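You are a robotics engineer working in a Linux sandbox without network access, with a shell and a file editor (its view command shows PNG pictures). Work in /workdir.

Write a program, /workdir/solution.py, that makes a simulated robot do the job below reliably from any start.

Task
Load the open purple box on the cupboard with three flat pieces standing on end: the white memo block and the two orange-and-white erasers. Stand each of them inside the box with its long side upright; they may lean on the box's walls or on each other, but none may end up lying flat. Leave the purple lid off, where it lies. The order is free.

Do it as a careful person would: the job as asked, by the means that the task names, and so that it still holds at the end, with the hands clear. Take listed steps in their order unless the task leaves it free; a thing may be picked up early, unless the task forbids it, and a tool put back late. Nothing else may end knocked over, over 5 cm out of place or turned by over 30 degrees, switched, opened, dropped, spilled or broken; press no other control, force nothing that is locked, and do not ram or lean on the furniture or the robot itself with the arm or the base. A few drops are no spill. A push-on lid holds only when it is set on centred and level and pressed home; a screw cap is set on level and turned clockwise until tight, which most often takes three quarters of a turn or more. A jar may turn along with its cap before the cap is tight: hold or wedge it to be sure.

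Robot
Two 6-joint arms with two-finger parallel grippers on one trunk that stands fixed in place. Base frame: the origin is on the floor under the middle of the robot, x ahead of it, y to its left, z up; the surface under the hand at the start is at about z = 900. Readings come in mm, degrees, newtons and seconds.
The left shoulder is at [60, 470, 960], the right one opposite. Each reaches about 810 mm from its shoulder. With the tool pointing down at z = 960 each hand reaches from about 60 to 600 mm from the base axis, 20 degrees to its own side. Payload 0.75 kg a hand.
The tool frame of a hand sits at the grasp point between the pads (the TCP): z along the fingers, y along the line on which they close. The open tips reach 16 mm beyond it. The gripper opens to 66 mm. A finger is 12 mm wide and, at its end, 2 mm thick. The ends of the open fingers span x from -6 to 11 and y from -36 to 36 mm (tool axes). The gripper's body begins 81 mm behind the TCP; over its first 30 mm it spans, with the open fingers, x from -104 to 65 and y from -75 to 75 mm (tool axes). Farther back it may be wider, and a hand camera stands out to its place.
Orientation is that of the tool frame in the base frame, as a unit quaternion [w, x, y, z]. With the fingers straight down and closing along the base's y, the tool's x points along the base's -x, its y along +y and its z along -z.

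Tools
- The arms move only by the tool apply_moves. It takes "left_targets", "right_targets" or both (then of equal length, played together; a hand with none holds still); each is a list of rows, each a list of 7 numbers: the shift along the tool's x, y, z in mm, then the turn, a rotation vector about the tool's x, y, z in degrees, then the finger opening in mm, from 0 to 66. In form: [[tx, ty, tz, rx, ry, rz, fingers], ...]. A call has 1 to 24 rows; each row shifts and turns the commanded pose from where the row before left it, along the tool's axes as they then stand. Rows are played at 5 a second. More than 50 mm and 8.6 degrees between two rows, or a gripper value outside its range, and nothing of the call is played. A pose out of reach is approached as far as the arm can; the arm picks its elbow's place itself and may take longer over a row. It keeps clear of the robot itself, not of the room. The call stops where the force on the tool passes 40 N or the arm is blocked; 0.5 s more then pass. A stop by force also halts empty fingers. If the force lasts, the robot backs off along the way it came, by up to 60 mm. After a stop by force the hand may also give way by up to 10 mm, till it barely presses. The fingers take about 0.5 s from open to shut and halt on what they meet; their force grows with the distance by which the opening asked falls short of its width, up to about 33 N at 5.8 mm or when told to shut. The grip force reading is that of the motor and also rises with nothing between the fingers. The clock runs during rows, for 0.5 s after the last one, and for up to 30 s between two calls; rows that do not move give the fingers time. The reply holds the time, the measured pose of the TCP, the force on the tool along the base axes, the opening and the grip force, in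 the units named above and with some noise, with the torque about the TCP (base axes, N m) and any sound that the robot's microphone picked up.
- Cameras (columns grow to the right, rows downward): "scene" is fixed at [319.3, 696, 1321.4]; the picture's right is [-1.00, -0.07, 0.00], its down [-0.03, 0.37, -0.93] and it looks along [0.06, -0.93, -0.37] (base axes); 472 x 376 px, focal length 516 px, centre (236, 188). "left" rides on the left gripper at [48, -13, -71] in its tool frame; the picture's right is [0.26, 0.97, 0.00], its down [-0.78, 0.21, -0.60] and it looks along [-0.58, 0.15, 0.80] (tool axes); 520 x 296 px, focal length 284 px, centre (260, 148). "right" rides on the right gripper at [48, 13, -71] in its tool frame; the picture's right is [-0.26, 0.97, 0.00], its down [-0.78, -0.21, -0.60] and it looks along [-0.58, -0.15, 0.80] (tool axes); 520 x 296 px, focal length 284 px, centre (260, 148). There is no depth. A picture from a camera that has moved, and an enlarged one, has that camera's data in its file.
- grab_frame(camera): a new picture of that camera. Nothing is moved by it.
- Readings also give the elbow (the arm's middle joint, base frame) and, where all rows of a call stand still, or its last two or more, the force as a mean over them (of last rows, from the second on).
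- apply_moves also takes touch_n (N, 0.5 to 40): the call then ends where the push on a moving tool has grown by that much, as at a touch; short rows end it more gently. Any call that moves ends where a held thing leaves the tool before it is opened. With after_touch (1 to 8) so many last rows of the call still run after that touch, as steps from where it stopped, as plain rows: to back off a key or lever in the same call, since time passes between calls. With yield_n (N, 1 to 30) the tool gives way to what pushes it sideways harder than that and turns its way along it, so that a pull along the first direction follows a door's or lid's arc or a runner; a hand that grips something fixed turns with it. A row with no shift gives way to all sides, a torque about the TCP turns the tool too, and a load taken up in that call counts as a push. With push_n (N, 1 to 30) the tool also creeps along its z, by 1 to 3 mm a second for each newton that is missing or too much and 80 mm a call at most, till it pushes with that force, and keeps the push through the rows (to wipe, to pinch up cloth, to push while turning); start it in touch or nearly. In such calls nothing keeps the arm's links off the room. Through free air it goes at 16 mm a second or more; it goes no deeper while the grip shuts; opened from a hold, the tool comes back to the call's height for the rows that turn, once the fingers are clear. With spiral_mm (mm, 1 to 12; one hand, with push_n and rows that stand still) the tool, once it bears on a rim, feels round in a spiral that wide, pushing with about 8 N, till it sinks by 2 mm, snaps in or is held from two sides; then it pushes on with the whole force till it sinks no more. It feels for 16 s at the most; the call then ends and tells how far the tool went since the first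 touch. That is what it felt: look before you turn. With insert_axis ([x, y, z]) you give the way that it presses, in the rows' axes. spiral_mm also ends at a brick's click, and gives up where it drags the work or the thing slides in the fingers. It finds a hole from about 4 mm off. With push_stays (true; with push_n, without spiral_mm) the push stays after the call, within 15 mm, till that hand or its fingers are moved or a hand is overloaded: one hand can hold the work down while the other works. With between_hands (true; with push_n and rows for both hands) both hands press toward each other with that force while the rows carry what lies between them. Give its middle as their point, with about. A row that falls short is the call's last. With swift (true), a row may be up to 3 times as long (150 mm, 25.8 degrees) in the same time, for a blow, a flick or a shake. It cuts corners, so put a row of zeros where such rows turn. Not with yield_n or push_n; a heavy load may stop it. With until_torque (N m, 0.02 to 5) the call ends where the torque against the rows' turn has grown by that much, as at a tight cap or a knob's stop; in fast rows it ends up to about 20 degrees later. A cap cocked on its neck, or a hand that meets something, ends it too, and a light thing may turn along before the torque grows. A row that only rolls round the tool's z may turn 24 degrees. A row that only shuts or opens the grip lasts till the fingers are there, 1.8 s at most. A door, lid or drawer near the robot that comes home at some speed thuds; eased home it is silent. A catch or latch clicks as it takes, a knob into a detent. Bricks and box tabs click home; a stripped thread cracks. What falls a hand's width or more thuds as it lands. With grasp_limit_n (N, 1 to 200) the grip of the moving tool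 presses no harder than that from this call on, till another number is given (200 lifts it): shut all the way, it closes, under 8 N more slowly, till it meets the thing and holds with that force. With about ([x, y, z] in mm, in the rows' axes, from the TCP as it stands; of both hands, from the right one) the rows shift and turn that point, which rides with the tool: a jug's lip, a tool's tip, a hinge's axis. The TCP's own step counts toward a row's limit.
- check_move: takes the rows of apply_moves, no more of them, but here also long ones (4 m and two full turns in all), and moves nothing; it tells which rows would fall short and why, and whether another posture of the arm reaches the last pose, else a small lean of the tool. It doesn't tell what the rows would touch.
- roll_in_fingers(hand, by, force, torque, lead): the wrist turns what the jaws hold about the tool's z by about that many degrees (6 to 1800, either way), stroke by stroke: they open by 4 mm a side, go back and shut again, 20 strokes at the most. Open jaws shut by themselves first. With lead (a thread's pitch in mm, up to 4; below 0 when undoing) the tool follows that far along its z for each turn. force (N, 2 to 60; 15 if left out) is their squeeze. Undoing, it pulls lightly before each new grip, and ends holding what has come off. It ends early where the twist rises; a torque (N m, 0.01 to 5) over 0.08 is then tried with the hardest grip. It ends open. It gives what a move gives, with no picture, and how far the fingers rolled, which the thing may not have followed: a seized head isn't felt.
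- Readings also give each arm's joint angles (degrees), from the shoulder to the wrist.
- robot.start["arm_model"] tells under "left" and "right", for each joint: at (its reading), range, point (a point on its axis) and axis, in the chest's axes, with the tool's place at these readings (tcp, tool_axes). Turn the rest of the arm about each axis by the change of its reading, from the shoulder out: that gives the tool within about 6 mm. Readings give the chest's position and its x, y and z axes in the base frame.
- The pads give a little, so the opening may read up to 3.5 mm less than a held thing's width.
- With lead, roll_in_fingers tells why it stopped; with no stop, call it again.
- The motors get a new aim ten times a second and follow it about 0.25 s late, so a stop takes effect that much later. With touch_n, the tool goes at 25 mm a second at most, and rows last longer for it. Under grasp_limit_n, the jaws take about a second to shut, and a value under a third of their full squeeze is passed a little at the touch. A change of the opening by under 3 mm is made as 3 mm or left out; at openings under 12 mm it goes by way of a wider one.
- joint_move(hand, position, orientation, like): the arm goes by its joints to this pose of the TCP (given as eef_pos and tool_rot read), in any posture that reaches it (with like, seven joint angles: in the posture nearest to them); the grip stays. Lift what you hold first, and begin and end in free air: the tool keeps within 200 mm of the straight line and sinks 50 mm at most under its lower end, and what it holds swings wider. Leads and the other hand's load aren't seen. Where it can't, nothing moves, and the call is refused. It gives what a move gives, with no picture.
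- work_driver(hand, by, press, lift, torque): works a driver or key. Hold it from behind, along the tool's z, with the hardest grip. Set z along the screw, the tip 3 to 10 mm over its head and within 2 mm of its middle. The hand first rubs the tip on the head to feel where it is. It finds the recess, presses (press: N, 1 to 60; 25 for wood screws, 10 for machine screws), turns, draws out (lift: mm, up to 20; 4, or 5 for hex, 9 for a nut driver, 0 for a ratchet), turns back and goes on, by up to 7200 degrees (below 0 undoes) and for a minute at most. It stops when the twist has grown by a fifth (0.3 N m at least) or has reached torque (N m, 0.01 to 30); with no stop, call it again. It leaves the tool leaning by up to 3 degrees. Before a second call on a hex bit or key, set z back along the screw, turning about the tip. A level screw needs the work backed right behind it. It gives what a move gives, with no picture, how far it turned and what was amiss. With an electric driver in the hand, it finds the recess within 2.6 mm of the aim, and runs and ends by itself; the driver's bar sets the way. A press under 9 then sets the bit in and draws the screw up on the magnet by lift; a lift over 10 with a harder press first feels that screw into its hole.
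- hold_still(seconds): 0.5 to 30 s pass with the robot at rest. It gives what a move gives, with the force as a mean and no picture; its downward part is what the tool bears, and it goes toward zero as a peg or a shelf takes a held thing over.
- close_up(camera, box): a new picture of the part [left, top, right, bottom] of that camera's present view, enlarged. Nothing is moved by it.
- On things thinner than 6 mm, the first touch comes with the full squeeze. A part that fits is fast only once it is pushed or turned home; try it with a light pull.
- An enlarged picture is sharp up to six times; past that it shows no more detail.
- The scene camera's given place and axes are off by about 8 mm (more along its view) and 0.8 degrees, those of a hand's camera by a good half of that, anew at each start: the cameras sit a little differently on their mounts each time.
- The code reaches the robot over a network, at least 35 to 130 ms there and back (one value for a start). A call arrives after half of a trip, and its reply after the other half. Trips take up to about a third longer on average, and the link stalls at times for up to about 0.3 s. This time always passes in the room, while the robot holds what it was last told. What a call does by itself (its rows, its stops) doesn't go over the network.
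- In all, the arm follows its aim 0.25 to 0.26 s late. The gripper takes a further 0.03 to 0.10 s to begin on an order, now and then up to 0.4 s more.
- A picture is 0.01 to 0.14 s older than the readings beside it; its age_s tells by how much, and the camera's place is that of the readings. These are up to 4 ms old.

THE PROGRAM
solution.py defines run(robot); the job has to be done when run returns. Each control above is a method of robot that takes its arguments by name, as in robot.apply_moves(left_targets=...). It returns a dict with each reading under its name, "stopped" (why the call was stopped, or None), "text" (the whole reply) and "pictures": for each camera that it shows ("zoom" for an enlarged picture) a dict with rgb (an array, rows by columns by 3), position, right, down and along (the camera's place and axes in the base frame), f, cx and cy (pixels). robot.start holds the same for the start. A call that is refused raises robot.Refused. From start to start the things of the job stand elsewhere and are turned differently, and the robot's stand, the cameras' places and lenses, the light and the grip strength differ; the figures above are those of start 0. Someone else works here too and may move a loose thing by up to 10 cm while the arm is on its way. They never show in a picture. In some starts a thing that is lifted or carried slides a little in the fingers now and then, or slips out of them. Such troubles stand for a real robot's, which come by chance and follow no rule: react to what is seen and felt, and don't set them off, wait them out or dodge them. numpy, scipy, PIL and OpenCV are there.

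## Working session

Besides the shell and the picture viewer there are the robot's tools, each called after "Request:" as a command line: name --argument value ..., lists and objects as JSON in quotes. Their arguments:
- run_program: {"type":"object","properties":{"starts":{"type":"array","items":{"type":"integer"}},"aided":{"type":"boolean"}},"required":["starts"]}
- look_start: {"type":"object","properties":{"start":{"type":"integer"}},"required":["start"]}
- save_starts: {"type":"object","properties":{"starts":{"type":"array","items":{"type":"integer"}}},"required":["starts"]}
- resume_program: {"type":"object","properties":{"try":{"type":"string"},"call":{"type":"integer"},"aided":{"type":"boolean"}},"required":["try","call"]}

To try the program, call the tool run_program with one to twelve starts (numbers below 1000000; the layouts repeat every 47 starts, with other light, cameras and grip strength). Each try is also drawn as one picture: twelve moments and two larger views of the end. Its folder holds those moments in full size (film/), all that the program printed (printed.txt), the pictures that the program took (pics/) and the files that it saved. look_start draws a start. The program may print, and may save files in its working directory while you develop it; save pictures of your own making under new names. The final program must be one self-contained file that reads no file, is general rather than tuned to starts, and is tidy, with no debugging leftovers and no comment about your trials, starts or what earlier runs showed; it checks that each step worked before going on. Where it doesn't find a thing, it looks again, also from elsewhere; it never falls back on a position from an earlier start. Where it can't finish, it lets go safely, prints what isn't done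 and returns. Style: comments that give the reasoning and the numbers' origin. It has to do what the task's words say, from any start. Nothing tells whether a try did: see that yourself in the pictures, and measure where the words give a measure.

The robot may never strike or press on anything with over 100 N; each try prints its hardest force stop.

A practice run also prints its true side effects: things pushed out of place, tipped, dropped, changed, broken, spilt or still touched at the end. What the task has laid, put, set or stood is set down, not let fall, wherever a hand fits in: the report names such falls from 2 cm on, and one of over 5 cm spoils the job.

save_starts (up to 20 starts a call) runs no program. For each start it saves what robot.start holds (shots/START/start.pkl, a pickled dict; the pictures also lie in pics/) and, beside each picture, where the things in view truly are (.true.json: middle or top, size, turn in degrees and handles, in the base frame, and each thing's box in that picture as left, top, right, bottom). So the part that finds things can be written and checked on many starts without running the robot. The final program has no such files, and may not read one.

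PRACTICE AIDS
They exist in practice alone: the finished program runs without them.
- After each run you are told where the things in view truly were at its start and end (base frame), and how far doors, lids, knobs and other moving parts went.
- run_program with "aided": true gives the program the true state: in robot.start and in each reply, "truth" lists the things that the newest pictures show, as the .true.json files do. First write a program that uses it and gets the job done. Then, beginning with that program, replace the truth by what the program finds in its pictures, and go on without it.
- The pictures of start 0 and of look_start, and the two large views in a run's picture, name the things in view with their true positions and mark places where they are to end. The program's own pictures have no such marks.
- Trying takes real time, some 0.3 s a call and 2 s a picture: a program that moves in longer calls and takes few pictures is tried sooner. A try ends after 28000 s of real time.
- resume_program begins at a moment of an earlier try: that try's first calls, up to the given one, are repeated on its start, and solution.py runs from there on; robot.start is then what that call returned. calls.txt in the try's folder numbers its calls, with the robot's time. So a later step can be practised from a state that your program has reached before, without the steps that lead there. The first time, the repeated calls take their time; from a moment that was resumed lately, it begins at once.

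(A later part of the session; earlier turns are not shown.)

```bash
cd /workdir; cat src/a_head.py src/b_shapes.py src/c_vision.py
```

```text
"""Stand the memo block and the two erasers on end in the open purple box.

A piece that lies flat is pinched across its width near one end, with the hand leaning towards
the other end.  Rolled over by half a turn and leant a little further, the same grasp holds the
piece upright, and the fingers stay above the box's rim while it is set down.

The joint readings are off by some degrees, so each arm is first calibrated by looking at the box
from several postures, and every grasp and placing is aimed from a fresh, close picture.

Lengths are in mm and angles in degrees.  A pose is a 4 x 4 matrix, in the base frame unless its
name or description says otherwise.
"""
import functools
import itertools
from collections import namedtuple

import cv2
import numpy as np
from scipy.spatial.transform import Rotation

TABLE = 900.0           # height of the cupboard's top, from the robot's description
AREA = np.array([(250, -400), (800, 450)])      # corners of what the arms can reach at that height
DEG = np.pi / 180


class Trouble(Exception):
    """A step did not work; the message says what was seen or felt."""


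class Overload(Trouble):
    """A move was stopped by the force reading."""


# ----------------------------------------------------------------------------------- geometry

def rot_y(angle):
    c, s = np.cos(angle * DEG), np.sin(angle * DEG)
    return np.array([[c, 0, s], [0, 1, 0], [-s, 0, c]])


def rot_z(angle):
    c, s = np.cos(angle * DEG), np.sin(angle * DEG)
    return np.array([[c, -s, 0], [s, c, 0], [0, 0, 1]])


def turn(vector):
    return Rotation.from_rotvec(vector, degrees=True).as_matrix()


def turn_vector(rotation):
    return Rotation.from_matrix(rotation).as_rotvec(degrees=True)


def pose(rotation=np.eye(3), place=(0, 0, 0)):
    matrix = np.eye(4)
    matrix[:3, :3], matrix[:3, 3] = rotation, place
    return matrix


def inverse(frame):
    return pose(frame[:3, :3].T, -frame[:3, :3].T @ frame[:3, 3])


def carry(frame, points):
    """Points given in the frame, in the axes that the frame itself is given in."""
    return points @ frame[:3, :3].T + frame[:3, 3]


def shifted(frame, shift):
    return pose(frame[:3, :3], frame[:3, 3] + shift)


def nudged(frame, change):
    """The frame shifted by change[:3] and turned about its own origin by change[3:]."""
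    return pose(turn(change[3:]) @ frame[:3, :3], frame[:3, 3] + change[:3])


def difference(frame, start):
    """The change that nudges start onto frame."""
    return np.r_[frame[:3, 3] - start[:3, 3], turn_vector(frame[:3, :3] @ start[:3, :3].T)]


def both_blocks(rotation):
    """Turns a change (shift and turn) into other axes."""
    return np.kron(np.eye(2), rotation)


def bearing(vector):
    return np.arctan2(vector[1], vector[0]) / DEG


def wrapped(angle, period=360):
    return (angle + period / 2) % period - period / 2


def ramp(value, zero, one):
    return np.clip((value - zero) / (one - zero), 0, 1)


def tool_pose(place, heading, tilt, roll=0):
    """Fingers down, then leant by tilt to point along heading; the camera is underneath at
    roll 0 and on top at roll 180."""
    return pose(rot_z(heading) @ rot_y(180 - tilt) @ rot_z(roll), place)


# ------------------------------------------------------------------------------------- shapes
# Sizes were measured by fitting these models to enlarged pictures.  The frame of a thing sits in
# its middle, with x along its length and z across its thickness (the box's: upwards).

def rounded_rectangle(width, depth, radius, steps=4):
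    arc = np.linspace(0, np.pi / 2, steps)
    corners = [(1, 1), (-1, 1), (-1, -1), (1, -1)]
    return np.vstack([np.c_[x * (width / 2 - radius) + radius * np.cos(arc + i * np.pi / 2),
                            y * (depth / 2 - radius) + radius * np.sin(arc + i * np.pi / 2)]
                      for i, (x, y) in enumerate(corners)])


def layers(*rings):
    """Corner points of a solid from (outline, height) pairs."""
    return np.vstack([np.c_[ring, np.full(len(ring), height)] for ring, height in rings])


def cuboid(size):
    return np.array(list(itertools.product((-.5, .5), repeat=3))) * size


def rounded_cuboid(size, radius):
    length, width, thickness = size
    rings = []
    for end, angle in itertools.product((-1, 1), (0, 45 * DEG, 90 * DEG)):
        inset = radius * (1 - np.cos(angle))
        rings.append((rounded_rectangle(length - 2 * inset, width - 2 * inset, radius - inset + .01, 3),
                      end * (thickness / 2 - radius + radius * np.sin(angle))))
    return layers(*rings)


# size: the bounding box; hull: corner points; colour: of the hull's outline;
# symmetry: the turn about z after which it looks the same; sleeve: a band round it, or None.
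Kind = namedtuple("Kind", "name size hull colour symmetry sleeve")
Sleeve = namedtuple("Sleeve", "section start end")

BOX_WALL, BOX_FLOOR, BOX_CORNER = 3.0, 4.0, 7.7
BOX = Kind("box", np.array([100, 102, 58.5]),
           layers((rounded_rectangle(100, 102, BOX_CORNER), 29.25), (rounded_rectangle(100, 102, BOX_CORNER), -24.35),
                  (rounded_rectangle(97.1, 99.1, 6.2), -27.8), (rounded_rectangle(90.2, 92.2, 2.8), -29.25)),
           "purple", 180, None)
MEMO = Kind("memo block", np.array([82, 58, 14.2]), cuboid([82, 58, 14.2]), "white", 180, None)
ERASER = Kind("eraser", np.array([61.6, 22, 11.6]), rounded_cuboid([61.6, 21.6, 11.2], 1.5), "white", 360,
              Sleeve(np.array([(11, 5.8), (-11, 5.8), (-11, -5.8), (11, -5.8)]), -29.3, 8.3))
# A dropped eraser may come to rest on its narrow side.
ERASER_ON_EDGE = ERASER._replace(size=ERASER.size[[0, 2, 1]], hull=ERASER.hull[:, [0, 2, 1]],
                                 sleeve=ERASER.sleeve._replace(section=ERASER.sleeve.section[::-1, ::-1]))


def lying(kind, x, y, yaw):
    return pose(rot_z(yaw), (x, y, TABLE + kind.size[2] / 2))


def finger(side, opening):
    """Corner points of a finger in the tool frame, as the hand camera shows it: a wedge."""
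    sections = [(16, (-1.05, 8.9), (0, 1.8)), (-30, (-17.2, 18.1), (4.3, 21.9)),
                (-50, (-24.2, 22.1), (6.2, 30.6))]
    return np.array([(x, side * (opening / 2 + y), z) for z, xs, ys in sections for x in xs for y in ys])


# ------------------------------------------------------------------------------------- vision

def camera_frame(shot):
    """The camera's pose as the robot reports it (x right, y down, z along the view)."""
    left, _, right = np.linalg.svd(np.array([shot["right"], shot["down"], shot["along"]]).T)
    return pose(left @ right, shot["position"])


def sample(image, pixels):
    return cv2.remap(image, pixels[..., 0].astype(np.float32), pixels[..., 1].astype(np.float32),
                     cv2.INTER_LINEAR, borderMode=cv2.BORDER_REPLICATE)


def fill_hull(mask, pixels, value=1):
    hull = cv2.convexHull(np.clip(pixels, -9000, 9000).astype(np.float32))
    cv2.fillConvexPoly(mask, np.round(hull * 8).astype(np.int32), value, shift=3)


def chroma(rgb):
    """Red and blue against green, as logarithms, which shadows hardly change; and brightness."""
    smooth = cv2.GaussianBlur(rgb, (0, 0), .8)
    logs = np.log(smooth + 4)
    return logs[..., 0] - logs[..., 1], logs[..., 2] - logs[..., 1], smooth.max(2)


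class Picture:
    """A picture with a map (0 to 1) for each colour of the job, and of what is hidden."""

    WOOD = np.array([.16, -.33])    # chroma of the cupboard under neutral light

    def __init__(self, shot, cast=None):
        self.rgb = shot["rgb"].astype(np.float32)
        self.focal = shot["f"]
        self.centre = np.array([shot["cx"], shot["cy"]]) - .5
        self.hidden = np.zeros(self.rgb.shape[:2], np.float32)
        self.joints = self.camera = None      # the arm's joints and the camera's pose, set by the arm
        red, blue, value = chroma(self.rgb)
        # The wood tells the camera's colour cast and exposure.
        wood = (red > .04) & (red < .33) & (blue < -.18) & (blue > -.55) & (value > 50)
        enough = wood.sum() > 2000
        if cast is None:
            cast = np.array([np.median(red[wood]), np.median(blue[wood])]) - self.WOOD if enough else np.zeros(2)
        self.cast = cast
        red, blue = red - cast[0], blue - cast[1]
        value = value / (np.median(value[wood]) if enough else 100)
        # White reads (-.06, -.02), orange (.65, -1.3), purple (.25, .38); shadowed white leans
        # halfway to the wood.  The fingers are under .4 of the wood's brightness.
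        maps = dict(white=ramp(blue - red, -.5, -.2) * ramp(red + blue, .45, .2) * ramp(value, .15, .28),
                    orange=ramp(red - blue, .75, 1.3) * ramp(red, .25, .45),
                    purple=ramp(red + blue, 0, .4) * ramp(blue, -.15, .1),
                    wood=ramp(red - blue, .2, .35) * ramp(red - blue, 1.1, .9) * ramp(red, .02, .08),
                    dark=ramp(value, .62, .38))
        maps["bright"] = maps["white"] * ramp(value, .55, .8)    # the memo's top, unlike grey things
        self.colour = {name: image.astype(np.float32) for name, image in maps.items()}

    def project(self, points):
        """Pixels of points given in the camera's frame."""
        return points[..., :2] / np.maximum(points[..., 2:], 1) * self.focal + self.centre

    def inside(self, pixels, margin=0):
        return ((pixels >= margin) & (pixels <= np.array(self.hidden.shape[::-1]) - 1 - margin)).all(-1)

    def shows(self, points):
        """The share of a convex solid's outline (camera's frame) that is in view and not hidden."""
        pixels = self.project(silhouette(self, points)[0])
        return (self.inside(pixels, 4) & (sample(self.hidden, pixels[None])[0] < .5)).mean()

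    def lacks(self, colour, points):
        """Whether much of what is in view of a convex solid (camera's frame) is not of its colour."""
        mask = np.zeros(self.hidden.shape, np.uint8)
        fill_hull(mask, self.project(points))
        shown = self.colour[colour][mask > self.hidden]
        return len(shown) > 1000 and shown.mean() < .7

    def hide(self, points, margin=2, window=None):
        """Marks what a convex solid (camera's frame) covers, but for a window in it."""
        mask = np.zeros(self.hidden.shape, np.uint8)
        fill_hull(mask, self.project(points))
        if window is not None:
            fill_hull(mask, self.project(window), 0)
        self.hidden = np.maximum(self.hidden, cv2.dilate(mask, np.ones((2 * margin + 1,) * 2, np.uint8)))


def along_edges(picture, starts, ends, inner):
    """Points every few pixels along edges (camera's frame), with the picture's normals that point
    away from the pixel inner."""
    first, last = picture.project(starts), picture.project(ends)
    lengths = np.linalg.norm(last - first, axis=1) + 1e-9
    normals = (last - first)[:, ::-1] * [1, -1] / lengths[:, None]
    normals *= np.sign(((first - inner) * normals).sum(1))[:, None]
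    total = np.r_[0, np.cumsum(lengths)]
    marks = np.arange(1, total[-1], max(4, total[-1] / 600))
    edge = np.searchsorted(total, marks, "right") - 1
    share = ((marks - total[edge]) / lengths[edge])[:, None]
    near, far = starts[edge], ends[edge]
    share = share / far[:, 2:] / ((1 - share) / near[:, 2:] + share / far[:, 2:])   # perspective
    return near + share * (far - near), normals[edge]


def silhouette(picture, points):
    pixels = picture.project(points)
    ring = points[cv2.convexHull(pixels.astype(np.float32), returnPoints=False).ravel()]
    return along_edges(picture, ring, np.roll(ring, -1, 0), pixels.mean(0))


def outlines(picture, kind, seen):
    """(colour, points, normals) of each outline that the thing shows at the pose seen."""
    points, normals = silhouette(picture, carry(seen, kind.hull))
    if kind.sleeve is None:
        return [(kind.colour, points, normals)]
    section, start, end = kind.sleeve
    along = carry(inverse(seen), points)[:, 0]
    bare = (along < start - .5) | (along > end + 1)
    found = [(kind.colour, points[bare], normals[bare])]
    # The sleeve's outline is the border of those of its faces that look towards the camera.
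    count = len(section)
    rings = [carry(seen, np.c_[np.full(count, x), section]) for x in (start, end)]
    step = np.roll(section, -1, 0) - section
    facing = ((inverse(seen)[1:3, 3] - section) * step[:, ::-1] * [1, -1]).sum(1) > 0
    faces, rims = np.flatnonzero(facing), np.flatnonzero(facing != np.roll(facing, 1))
    if len(faces):
        starts = np.vstack([rings[0][faces], rings[1][faces], rings[0][rims]])
        ends = np.vstack([rings[0][(faces + 1) % count], rings[1][(faces + 1) % count], rings[1][rims]])
        found.append(("orange", *along_edges(picture, starts, ends, picture.project(starts).mean(0))))
    return found


def find_edges(picture, colour, points, normals, reach):
    """Where the colour ends, within reach pixels along each normal.  Returns the places, which of
    them were found, and which could have been (in view and not hidden)."""
    pixels = picture.project(points)
    steps = np.arange(-reach - 3, reach + 4.)
    lines = pixels[:, None] + normals[:, None] * steps[:, None]
    at = np.arange(3, len(steps) - 3)

    def fall(profile):
        sums = np.cumsum(np.concatenate([0 * profile[:, :1], profile], 1), 1)
        return (sums[:, at] - sums[:, at - 3] - sums[:, at + 4] + sums[:, at + 1]) / 3

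    # Plain contrast counts too where the colour goes on, as before the grey wall; and anywhere near
    # the outline, since a shadowed face takes on the wood's hue.
    shade = sample(picture.colour[colour], lines)
    logs = np.log(sum(sample(picture.rgb, lines + aside * normals[:, None, ::-1] * [1, -1]) for aside in (-2, 0, 2)) + 24)
    change = np.linalg.norm(fall(logs), axis=2)
    drop = fall(shade) + .45 * np.maximum(ramp(change, .03, .16) * shade[:, -3:].mean(1, keepdims=True),
                                          ramp(change, .05, .25) * (reach <= 4))
    best = np.argmax(drop * (1 - .3 * (steps[at] / (reach + .1)) ** 2), 1)
    edges = pixels + normals * steps[at][best][:, None]
    # To a fraction of a pixel: how much of a short line across the edge has the inner colour.
    across = np.arange(-3.5, 3.6, .5)[:, None]
    for _ in range(2):
        line = sample(picture.rgb, edges[:, None] + normals[:, None] * across)
        outer = line[:, -3:].mean(1)
        contrast = line[:, :3].mean(1) - outer
        strength = (contrast ** 2).sum(1) + 1e-6
        share = np.clip(((line[:, 2:-2] - outer[:, None]) * contrast[:, None]).sum(2) / strength[:, None], -.2, 1.2)
        edges = edges + normals * np.clip((share.mean(1) - .5) * 5.5, -1.5, 1.5)[:, None]

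    def in_view(places):
        covered = sample(picture.hidden, places[:, None] + normals[:, None] * across[::7]).max(1)
        return picture.inside(places, 4) & (covered < .5)

    visible = in_view(pixels)
    return edges, visible & in_view(edges) & (drop[np.arange(len(best)), best] > .35) & (strength > 80), visible


# seen: the thing's pose in the camera's frame; weight: the inverse covariance of a change of it;
# match: the share of its visible outline that lies on an edge; shown: the share that is visible.
Fit = namedtuple("Fit", "seen weight match shown")


def fit_outline(picture, trace, guess, spread, reaches):
    """Moves the outlines trace(pose) onto the picture's edges, narrowing the search pass by pass.
    spread is the covariance of the guess.  Returns None if hardly any edge is found."""
    seen, prior = guess, np.linalg.inv(spread)
    for reach in reaches:
        parts = [(points, normals, *find_edges(picture, colour, points, normals, reach))
                 for colour, points, normals in trace(seen) if len(points)]
        if not parts:
            return None
        points, normals, edges, found, visible = (np.concatenate(column) for column in zip(*parts))
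        if found.sum() < 8:
            return None
        own, normals, edges = carry(inverse(seen), points[found]), normals[found], edges[found]
        for _ in range(3):
            points = carry(seen, own)
            miss = ((edges - picture.project(points)) * normals).sum(1)
            depth = points[:, 2:]
            slope = np.c_[normals, -(normals * points[:, :2]).sum(1) / depth[:, 0]] * picture.focal / depth
            slope = np.c_[slope, np.cross(points - seen[:3, 3], slope) * DEG]
            # An edge point is good to .3 px, but neighbours err alike: count twenty at the most.
            trust = min(1, 20 / len(miss)) / .3 ** 2 / (1 + (miss / max(.5, reach / 4)) ** 2)
            weight = slope.T @ (slope * trust[:, None])
            seen = nudged(seen, np.linalg.solve(weight + prior, slope.T @ (trust * miss) - prior @ difference(seen, guess)))
    # On an edge means within a pixel, or within the .3 mm to which the models are true.
    on_edge = np.abs(miss) < max(1, .3 * picture.focal / np.median(depth))
    return Fit(seen, weight, on_edge.sum() / visible.sum(), visible.mean())


def fit_thing(picture, kind, guess, spread, slack):
    """Fits a thing whose guessed outline may be up to slack mm off."""
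    first = np.clip(slack * picture.focal / guess[2, 3], 3, 40)
    reaches = np.round(np.geomspace(first, 2, 7)).astype(int)
    return fit_outline(picture, lambda seen: outlines(picture, kind, seen), guess, spread, [reaches[0], *reaches])


def fit_mount(picture, mount, opening):
    """The camera's pose in the tool frame, from where the fingertips are in its picture."""
    def trace(tool):
        for side in (-1, 1):
            points, normals = silhouette(picture, carry(tool, finger(side, opening)))
            tip = carry(inverse(tool), points)[:, 2] > -18      # farther back the wedge is not true
            yield "dark", points[tip], normals[tip]

    # The description gives about 4 mm and half a degree for the mount's error.
    fit = fit_outline(picture, trace, inverse(mount), np.diag([3, 3, 3, .5, .5, .5]) ** 2, (25, 20, 12, 8, 5, 3, 3, 2))
    return inverse(fit.seen) if fit and fit.match > .5 else None


class Overhead:
    """A picture redrawn on a level plane as seen from above, where a thing has one size everywhere."""

    def __init__(self, picture, height, low, high, cell):
        self.picture, self.height, self.low, self.cell = picture, height, np.array(low, float), cell
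        xs, ys = np.meshgrid(*(np.arange(a, b, cell) for a, b in zip(low, high)))
        points = carry(inverse(picture.camera), np.dstack([xs, ys, np.full(xs.shape, height)]))
        self.pixels = picture.project(points)
        self.known = (picture.inside(self.pixels) & (points[..., 2] > 20)
                      & (sample(picture.hidden, self.pixels) < .5))

    def colour(self, name, unknown):
        return np.where(self.known, sample(self.picture.colour[name], self.pixels), unknown).astype(np.float32)

    def cells(self, points):
        """Where points appear on the plane, looking from the camera."""
        eye = self.picture.camera[:3, 3]
        rays = points - eye
        return (eye[:2] + rays[:, :2] * (self.height - eye[2]) / np.minimum(rays[:, 2:], -1) - self.low) / self.cell

    def scores(self, kind, place):
        """How well the thing, looking as it would at place, fits each cell: (score, yaw) maps.
        The score is the share of its colours inside its outline less that just outside."""
        middle = self.cells(lying(kind, *place, 0)[None, :3, 3])[0]
        solids = [(self.colour("bright" if kind is MEMO else kind.colour, .4), kind.hull)]
        if kind.sleeve:
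            section, start, end = kind.sleeve
            solids.append((self.colour("orange", .4), layers((section, start), (section, end))[:, [2, 0, 1]]))
        yaws, maps = np.arange(0, 90 if kind is BOX else kind.symmetry, 10), []
        for yaw in yaws:
            drawn = [self.cells(carry(lying(kind, *place, yaw), points)) - middle for _, points in solids]
            half = min(int(np.abs(drawn[0]).max()) + 4, 60)
            stencil = np.zeros((2 * half + 1,) * 2, np.uint8)
            for label, cells in enumerate(drawn, 1):
                fill_hull(stencil, cells + half, label)
            border = (cv2.dilate(stencil, np.ones((5, 5), np.uint8)) > 0) & (stencil == 0)
            border = border / max(border.sum(), 1)
            maps.append(sum(cv2.filter2D(colour, -1, (stencil == label) / np.count_nonzero(stencil) - border,
                                         borderType=cv2.BORDER_REPLICATE)
                            for label, (colour, _) in enumerate(solids, 1)))
        return np.max(maps, 0), yaws[np.argmax(maps, 0)]


def search(picture, kind, low, high):
    """Poses between the corners low and high where the thing may lie on the cupboard, best first."""
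    height, length = TABLE + kind.size[2] / 2, kind.size[0]
    cell = length / 25
    plan = Overhead(picture, height, np.subtract(low, length), np.add(high, length), cell)
    if not plan.known.any():
        return []
    score, _ = plan.scores(kind, plan.low + np.argwhere(plan.known).mean(0)[::-1] * cell)
    found = []
    for _ in range(4):
        _, best, _, spot = cv2.minMaxLoc(score)
        if best < .25:
            break
        cv2.circle(score, spot, 12, -1, -1)
        # How much of its sides a thing shows depends on where it is, so score it again there.
        place = plan.low + np.array(spot) * cell
        near = Overhead(picture, height, place - 1.8 * length, place + 1.8 * length, cell)
        local, yaws = near.scores(kind, place)
        around = np.zeros(local.shape, np.uint8)
        cv2.circle(around, (len(local) // 2,) * 2, 10, 1, -1)
        _, best, _, spot = cv2.minMaxLoc(local, around)
        place = near.low + np.array(spot) * cell
        if best > .35 and all(np.linalg.norm(place - other[:2, 3]) > kind.size[1] for _, other in found):
            found.append((best, lying(kind, *place, yaws[spot[::-1]])))
    return [place for _, place in sorted(found, key=lambda entry: -entry[0])]


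class Chart:
    """Where the cupboard's top is bare wood, by the vote of several pictures."""

    CELL = 3

    def __init__(self, pictures):
        plans = [Overhead(picture, TABLE, *AREA, self.CELL) for picture in pictures]
        wood, views = sum(plan.colour("wood", 0) for plan in plans), sum(plan.known for plan in plans)
        self.bare = cv2.medianBlur((wood > .6 * np.maximum(views, 1)).astype(np.uint8), 5)

    def clear_under(self, piece):
        """The wood that a piece and its shadow hide is bare once it is gone."""
        corners = carry(piece.pose, cuboid(piece.kind.size + 24))
        fill_hull(self.bare, (corners[:, :2] - AREA[0]) / self.CELL)

    def refuges(self, place):
        """Shifts from place, the best first, to where a piece could fall without harm: it may
        tumble a hand's width, and should neither go over an edge nor land on anything."""
        _, labels = cv2.connectedComponents(self.bare)
        top = np.zeros_like(self.bare)
        if labels.any():
            fill_hull(top, np.argwhere(labels == np.bincount(labels[labels > 0]).argmax())[:, ::-1])
        shifts = np.array(list(itertools.product(range(-160, 161, 20), range(-160, 161, 20), [0])))
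        cells = (place + shifts)[None, :, :2] - AREA[0]
        inside, room = (sample(cv2.distanceTransform(mask, cv2.DIST_L2, 3), cells / self.CELL)[0] * self.CELL
                        for mask in (top, self.bare))
        worth = np.minimum(inside, 150) + np.minimum(room, 70) / 2 - np.linalg.norm(shifts, axis=1) / 4
        order = np.argsort(-worth)
        return shifts[order[:np.flatnonzero(~shifts[order].any(1))[0]]]      # those better than staying

    def is_bare(self, points):
        """Whether all under the hull of these points is."""
        cells = (points[:, :2] - AREA[0]) / self.CELL
        mask = np.zeros_like(self.bare)
        fill_hull(mask, cells)
        return (cells > 0).all() and (cells < self.bare.shape[::-1]).all() and self.bare[mask > 0].all()
```

```bash
cd /workdir; cat src/d_arm.py src/e_world.py
```

```text
# ---------------------------------------------------------------------------------------- arm

# Links and joint ranges from robot.start["arm_model"].  The joints are waist, shoulder, elbow,
# forearm roll, wrist pitch and wrist roll, with the signs made alike for both arms.
UPPER_ARM, FOREARM, HAND = np.array([59.55, 0, 300]), 300.0, 200.0
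LOWEST = np.array([-175, -104, 2, -175, 5, -175])      # the wrist is kept bent one way, so it never flips
HIGHEST = np.array([175, 70, 178, 175, 126, 175])
STRAIGHT = np.arctan2(UPPER_ARM[0], UPPER_ARM[2]) / DEG       # the elbow's angle at full stretch
STRETCHED = 55                                                # under this, friction can read as over 30 N
WIDE = 66.0                                                   # the fingers' full opening


def friction_lag(reach):
    """Measured less commanded angle of each joint after it has risen, and after it has fallen, as
    measured on these arms; the shoulder's grows with the wrist's level distance from it."""
    return (np.array([-.16, .002 * reach - .7, -.05, -.25, -.2, -.4]),
            np.array([.16, .0045 * reach + .25, .85, .25, .4, .15]))


def between(start, end, step, angle):
    """Poses along the straight way from start (left out) to end."""
    change = difference(end, start)
    count = int(max(np.linalg.norm(change[:3]) / step, np.linalg.norm(change[3:]) / angle)) + 1
    return [nudged(start, change * (i + 1) / count) for i in range(count)]


class Arm:
    """One arm with its camera.  Poses going in and out are true ones, as far as calibrated."""

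    def __init__(self, robot, name):
        self.robot, self.name = robot, name
        self.side = 1 if name == "left" else -1
        self.signs = np.array([-self.side, 1, 1, -self.side, 1, -self.side])
        self.shoulder = np.add(robot.start["chest position"], robot.start["arm_model"][name]["point"][1])
        # What calibration finds: joint offsets, the shoulder's shift, the tool's shift and turn.
        self.errors = np.zeros(15)
        self.lag_errors = np.zeros((2, 6))
        self.read(robot.start)
        self.assume(self.joints)
        self.opening = WIDE
        self.reported_mount = inverse(self.chain(self.joints)[0]) @ camera_frame(robot.start["pictures"][name])
        self.mount = self.reported_mount
        self.calibrated = False
        self.failed = []          # poses at which the handling went wrong

    # kinematics

    def chain(self, joints):
        """The tool's pose, and how it changes with each joint (6 x 6), for an ideal arm."""
        waist = rot_z(joints[0])
        upper = waist @ rot_y(joints[1])
        fore = upper @ rot_y(joints[2])
        rolled = fore @ rot_z(joints[3])
        hand = rolled @ rot_y(joints[4]) @ rot_z(joints[5])
        elbow = self.shoulder + upper @ UPPER_ARM
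        wrist = elbow + fore[:, 2] * FOREARM
        tip = wrist + hand[:, 2] * HAND
        axes = np.array([waist[:, 2], waist[:, 1], waist[:, 1], fore[:, 2], rolled[:, 1], hand[:, 2]])
        pivots = np.array([self.shoulder, self.shoulder, elbow, wrist, wrist, wrist])
        return pose(hand, tip), np.c_[np.cross(axes, tip - pivots) * DEG, axes].T

    def tool(self, joints=None):
        """The true pose of the tool at these readings, or now."""
        ideal = self.chain((self.joints if joints is None else joints) + self.errors[:6])[0]
        return shifted(ideal, self.errors[6:9]) @ nudged(np.eye(4), self.errors[9:])

    def solve(self, target, bend=8):
        """The readings at which the tool is at target, with the elbow bent by at least so much and
        the other joints off their stops; None if there are none."""
        ideal = shifted(target @ inverse(nudged(np.eye(4), self.errors[9:])), -self.errors[6:9])
        wrist = ideal[:3, 3] - HAND * ideal[:3, 2] - self.shoulder
        upper = np.linalg.norm(UPPER_ARM)
        cosine = (wrist @ wrist - upper ** 2 - FOREARM ** 2) / (2 * upper * FOREARM)
        if not -1 < cosine < np.cos(bend * DEG):
            return None
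        elbow = np.arccos(cosine)
        shoulder = (np.arctan2(np.hypot(*wrist[:2]), wrist[2])
                    - np.arctan2(FOREARM * np.sin(elbow), upper + FOREARM * cosine))
        hand = (rot_z(bearing(wrist)) @ rot_y((shoulder + elbow) / DEG)).T @ ideal[:3, :3]
        joints = np.array([bearing(wrist), shoulder / DEG - STRAIGHT, elbow / DEG + STRAIGHT, bearing(hand[:, 2]),
                           np.arccos(np.clip(hand[2, 2], -1, 1)) / DEG, bearing(hand[2] * [-1, 1, 1])])
        joints = wrapped(joints - self.errors[:6])
        return joints if (joints > LOWEST + 2).all() and (joints < HIGHEST - 2).all() else None

    def inward(self, tool):
        """The level direction from the wrist to the shoulder."""
        return -rot_z(bearing(tool[:3, 3] - HAND * tool[:3, 2] - self.shoulder))[:, 0]

    def within_reach(self, target, bend=20):
        """Target, drawn towards the shoulder as far as it takes to reach it; or None."""
        poses = (shifted(target, self.inward(target) * distance) for distance in range(0, 200, 3))
        return next((near for near in poses if self.solve(near, bend) is not None), None)

    def doubt(self, tool):
        """A cost for going where something has gone wrong before."""
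        return 3 * sum(np.linalg.norm(difference(tool, other)) < 20 for other in self.failed)

    def refined(self, joints, reported):
        """Joint readings come to .1 degree, a millimetre at the tool; its pose tells more."""
        ideal, slope = self.chain(joints)
        weights = np.array([10, 10, 10, 8, 8, 8])
        slope, miss = slope * weights[:, None], difference(reported, ideal) * weights
        return joints + np.linalg.solve(slope.T @ slope + 100 * np.eye(6), slope.T @ miss)

    # moving

    def read(self, reply):
        w, x, y, z = reply[self.name + "_tool_rot"]
        reported = pose(Rotation.from_quat([x, y, z, w]).as_matrix(), reply[self.name + "_eef_pos"])
        self.joints = self.refined(np.delete(reply[self.name + "_joint angles"], 2) * self.signs, reported)
        self.width = reply[self.name + "_opening"]

    def assume(self, command):
        """Notes the joint angles that the robot is taken to be commanding; rows count from there."""
        self.command, self.aim = command, self.chain(command)[0]

    def take(self, reply):
        """Reads the reply to a move.  After a stop the robot commands a pose that it has measured."""
        self.read(reply)
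        if reply["stopped"]:
            self.assume(self.joints)
            raise (Overload if "force" in reply["stopped"] else Trouble)(f"the {self.name} arm {reply['stopped']}")

    def expected_lag(self, joints):
        reach = np.linalg.norm(UPPER_ARM) * np.sin((joints[1] + STRAIGHT) * DEG) + FOREARM * np.sin(sum(joints[1:3]) * DEG)
        return np.array(friction_lag(reach)) + self.lag_errors

    def send(self, commands, **options):
        """Plays commanded joint angles as rows, split to stay under the limits of a row."""
        poses, rows = [self.chain(self.command)[0]], []
        for command in commands:
            poses += between(poses[-1], self.chain(command)[0], 45, 8)
        for target in poses[1:]:
            # Rows count to a tenth only, so what is rounded off is carried over to the next.
            step = inverse(self.aim) @ target
            row = np.r_[step[:3, 3], turn_vector(step[:3, :3])].round(1)
            self.aim = self.aim @ pose(turn(row[3:]), row[:3])
            rows.append([*row.tolist(), self.opening])
        self.command = commands[-1]
        for first in range(0, len(rows), 24):
            self.take(self.robot.apply_moves(**{self.name + "_targets": rows[first:first + 24]}, **options))

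    def lead(self, path, free=False):
        """Takes the joints through path, each command leading by the joint's friction lag, and returns
        the last of these.  If the hand ends free of any touch, what it is left short of improves them."""
        lag, last, commands = self.joints - self.command, self.joints, []
        runs = np.zeros(6)        # how far each joint has gone since it last turned back
        for joints in path:
            change = np.where(np.abs(joints - last) > .02, joints - last, 0)
            ahead = np.select([change > 0, change < 0], self.expected_lag(joints), lag)
            if not commands:
                commands.append(last - lag - .8 * (ahead - lag))     # take up the slack first
            commands.append(joints - ahead)
            runs = np.where(change * runs < 0, change, runs + change)
            lag, last = ahead, joints
        self.send(commands)
        if free:
            # A Kalman step.  The robot's own aim scatters from move to move by .35 mm and .12
            # degrees, which is a degree at a stretched elbow; a lag is known to .35 degrees.
            driven = np.flatnonzero(np.abs(runs) > .25)
            scatter = (np.linalg.inv(self.chain(self.joints)[1]) * np.repeat([.35, .12], 3))[driven]
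            gain = np.linalg.inv(np.eye(len(driven)) + scatter @ scatter.T / .35 ** 2)
            self.lag_errors[(runs[driven] < 0).astype(int), driven] += gain @ (self.joints - last)[driven]
            self.lag_errors = np.clip(self.lag_errors, -1, 1)
        return lag

    def lift(self, joints):
        """To a degree above both these joints and the present ones, at shoulder and elbow."""
        change = np.minimum(self.joints - joints, 0)[1:3] - 1
        return self.lead([joints + np.r_[0, change, 0, -change.sum(), 0]])

    def inch(self, path):
        """Goes on along path after a stop.  While the arm is stretched, shoulder and elbow first
        both rise and then both sink at each step, so that their friction reads as some 10 N only."""
        path = path[np.argmin(np.abs(path - self.joints).sum(1)):]
        # The arm has sagged since the robot took its new command; a lift shows where that lies.
        lag = self.lift(self.joints)
        self.assume(self.joints - lag)
        for joints in path:
            if min(joints[2], self.joints[2]) < STRETCHED:
                self.lift(joints)
            self.lead([joints])
            if np.linalg.norm((self.tool() - self.tool(joints))[:3, 3]) > 25:
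                raise Trouble(f"the {self.name} hand has met something")

    def follow(self, path, free=True):
        """Like lead.  But when a stretched elbow turns against the shoulder, their friction alone
        can read as the 40 N that stop a move, so such a stop is not taken for a collision at once."""
        for stops in itertools.count():
            try:
                return self.inch(path) if stops else self.lead(path, free)
            except Overload:
                if self.joints[2] > STRETCHED or stops == 3:
                    raise

    def move(self, target, step=15, free=True):
        """In a straight line, by step mm a row."""
        path = [None] if target is None else [self.solve(way, 3) for way in between(self.tool(), target, step, step / 3)]
        path = [joints for joints in path[:-1] if joints is not None] + path[-1:]
        if path[-1] is None or np.abs(np.diff([self.joints] + path, axis=0)).max() > 45:
            raise Trouble(f"a straight way is out of the {self.name} arm's reach")
        self.follow(path, free)

    def settle(self, target, level, height):
        """Corrects until the readings put the tool within so many mm of target, level and in
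        height; returns whether that came to less than three times as much."""
        for tries in itertools.count():
            left = np.linalg.norm((self.tool() - target)[:3, 3] / (level, level, height))
            if left < 1 + tries / 4 or tries == 5:
                return left < 3
            # The joints slide true only when all of them move, so each try takes a short run-up.
            self.move(shifted(target, 3 * self.inward(target) + (0, 0, 5)), 4)
            self.move(target, 4)

    def swing(self, joints):
        """By the joints, for long ways in free air."""
        count = int(np.abs(joints - self.joints).max() / 5) + 2
        self.follow(np.linspace(self.joints, joints, count)[1:])

    def jump(self, joints):
        """The robot's own joint move, which also brings its command and ours back into step."""
        rising, falling = self.expected_lag(joints)
        command = joints - np.where(joints > self.joints, rising, falling)
        target = self.chain(command)[0]
        try:
            reply = self.robot.joint_move(
                hand=self.name, position=target[:3, 3].tolist(),
                orientation=np.roll(Rotation.from_matrix(target[:3, :3]).as_quat(), 1).tolist(),
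                like=np.insert(command * self.signs, 2, 0).tolist())
            self.assume(command)
            self.take(reply)
            self.send([command])       # a still row lets the arm come to rest
        except (self.robot.Refused, Overload) as refusal:
            if isinstance(refusal, Overload) and self.joints[2] > STRETCHED:
                raise
            self.swing(joints)

    def rest(self):
        """Reads the arm afresh, once all has come to rest."""
        self.read(self.robot.hold_still(seconds=1))

    def grip(self, opening, **options):
        self.opening = float(opening)
        self.send([self.command] * 3, **options)

    # seeing

    def picture(self, whole=None, around=None):
        """A new picture; given the whole view and pixels in it, an enlarged one of these."""
        if whole is None:
            shot = self.robot.grab_frame(camera=self.name)["pictures"][self.name]
        else:
            size = np.array(whole.hidden.shape[::-1])
            low, high = np.clip(around.min(0) - 6, 0, size), np.clip(around.max(0) + 6, 0, size)
            half = size / 2 * np.clip(((high - low) / size).max(), 1 / 6, 1)     # sharp up to six times
            middle = np.clip((low + high) / 2, half, size - half)
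            box = np.r_[middle - half, middle + half].round(1).tolist()
            shot = self.robot.close_up(camera=self.name, box=box)["pictures"]["zoom"]
        picture = Picture(shot, None if whole is None else whole.cast)
        picture.joints = self.refined(self.joints, camera_frame(shot) @ inverse(self.reported_mount))
        picture.camera = self.tool(picture.joints) @ self.mount
        return picture

    def hide_fingers(self, picture):
        for side in (-1, 1):
            picture.hide(carry(inverse(self.mount), finger(side, self.width)))


# -------------------------------------------------------------------------------- calibration

class Thing:
    """The box or a piece, with its pose as last seen."""

    def __init__(self, kind, place):
        self.kind, self.pose = kind, place
        self.spot = None          # its entry in the Survey, while it has not been moved
        self.standing = False     # stands in the box


# whiten: turns a miss of seen into standard deviations; spot: index of the (x, y, yaw) seen.
Sighting = namedtuple("Sighting", "arm joints kind seen whiten spot")


class Survey:
    """Least squares over all sightings for the arms' errors and the places of the things.
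    That things lie level on the cupboard is what pins the arms' errors down."""

    # How large the errors are: joint offsets, the shoulder's shift, the tool's shift and turn.
    ERRORS = np.array([1.5, 1, 1, 3, 2.5, 3, 3, 3, 3, 1, 1, 1, .3, .3, .3])
    # What the model leaves unexplained in a sighting: mm along, and degrees about, the camera's axes.
    FLOOR = np.array([.5, .5, .8, .4, .4, .3])

    def __init__(self, arms):
        self.arms, self.sightings, self.spots, self.cost = arms, [], [], 0

    def adjust(self, passes):
        """Gauss-Newton with Cauchy weights, so that one bad fit can't spoil the rest."""
        count = len(self.ERRORS)
        prior = np.r_[np.tile(self.ERRORS, 2), np.full(3 * len(self.spots), 1e3)] ** -2
        for _ in range(passes):
            errors = np.concatenate([arm.errors for arm in self.arms] + [np.zeros(3 * len(self.spots))])
            normal, pull, self.cost = np.diag(prior), -prior * errors, prior @ errors ** 2
            for arm, joints, kind, seen, whiten, spot in self.sightings:
                tool, place = arm.tool(joints), lying(kind, *self.spots[spot])
                camera = tool @ arm.mount
                miss = whiten @ difference(seen, inverse(camera) @ place)
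                moves = np.c_[arm.chain(joints + arm.errors[:6])[1], np.eye(6)[:, :3], both_blocks(tool[:3, :3])]
                moves[:3] += np.cross(moves[3:].T, place[:3, 3] - tool[:3, 3]).T * DEG
                slope = whiten @ both_blocks(camera[:3, :3].T) @ np.c_[-moves, np.eye(6)[:, [0, 1, 5]]]
                index = np.r_[count * self.arms.index(arm) + np.arange(count), 2 * count + 3 * spot + np.arange(3)]
                trust = 1 / (1 + miss @ miss / 30)
                normal[np.ix_(index, index)] += trust * slope.T @ slope
                pull[index] += trust * slope.T @ miss
                self.cost += 30 * np.log1p(miss @ miss / 30)
            change = np.linalg.solve(normal, pull)
            for arm, part in zip(self.arms, change[:2 * count].reshape(2, -1)):
                arm.errors = arm.errors + part
            self.spots = list(self.spots + change[2 * count:].reshape(-1, 3))

    def add(self, arm, picture, thing, fit):
        """Takes in a sighting and sets the thing's pose from it."""
        place, weight, turned = picture.camera @ fit.seen, fit.weight, np.eye(4)
        if thing.spot is not None:
            # The fit may have turned a symmetric thing round; the box is square to within its walls.
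            off = self.spots[thing.spot][2] - bearing(place[:, 0])
            turned = pose(rot_z(off - wrapped(off, 90 if thing.kind is BOX else thing.kind.symmetry)))
        seen = fit.seen @ turned
        spread = np.linalg.inv(weight + 1e-4 * np.eye(6)) + np.diag(self.FLOOR ** 2)
        whiten = np.linalg.cholesky(np.linalg.inv(spread)).T
        before = [arm.errors for arm in self.arms], self.spots, self.cost
        for spot in (thing.spot, None):
            if spot is None:
                thing.spot = len(self.spots)
                self.spots = self.spots + [np.r_[place[:2, 3], bearing((place @ turned)[:, 0])]]
            self.sightings.append(Sighting(arm, picture.joints, thing.kind, seen, whiten, thing.spot))
            self.adjust(3 if arm.calibrated else 8)
            if spot is None or self.cost < before[2] + 25:
                break
            # It does not square with the earlier ones, so the thing has been moved: a new spot.
            self.sightings.pop()
            for each, errors in zip(self.arms, before[0]):
                each.errors = errors
            self.spots = before[1]
        # Near this posture the picture is the better guide; the survey fills in what it leaves open.
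        picture.camera = arm.tool(picture.joints) @ arm.mount
        expected = inverse(picture.camera) @ lying(thing.kind, *self.spots[thing.spot])
        leeway = np.diag((1.5 * self.FLOOR) ** -2)
        seen = nudged(expected, np.linalg.solve(weight + leeway, weight @ difference(seen, expected)))
        thing.pose = picture.camera @ seen @ (inverse(turned) if thing.kind is BOX else np.eye(4))
```

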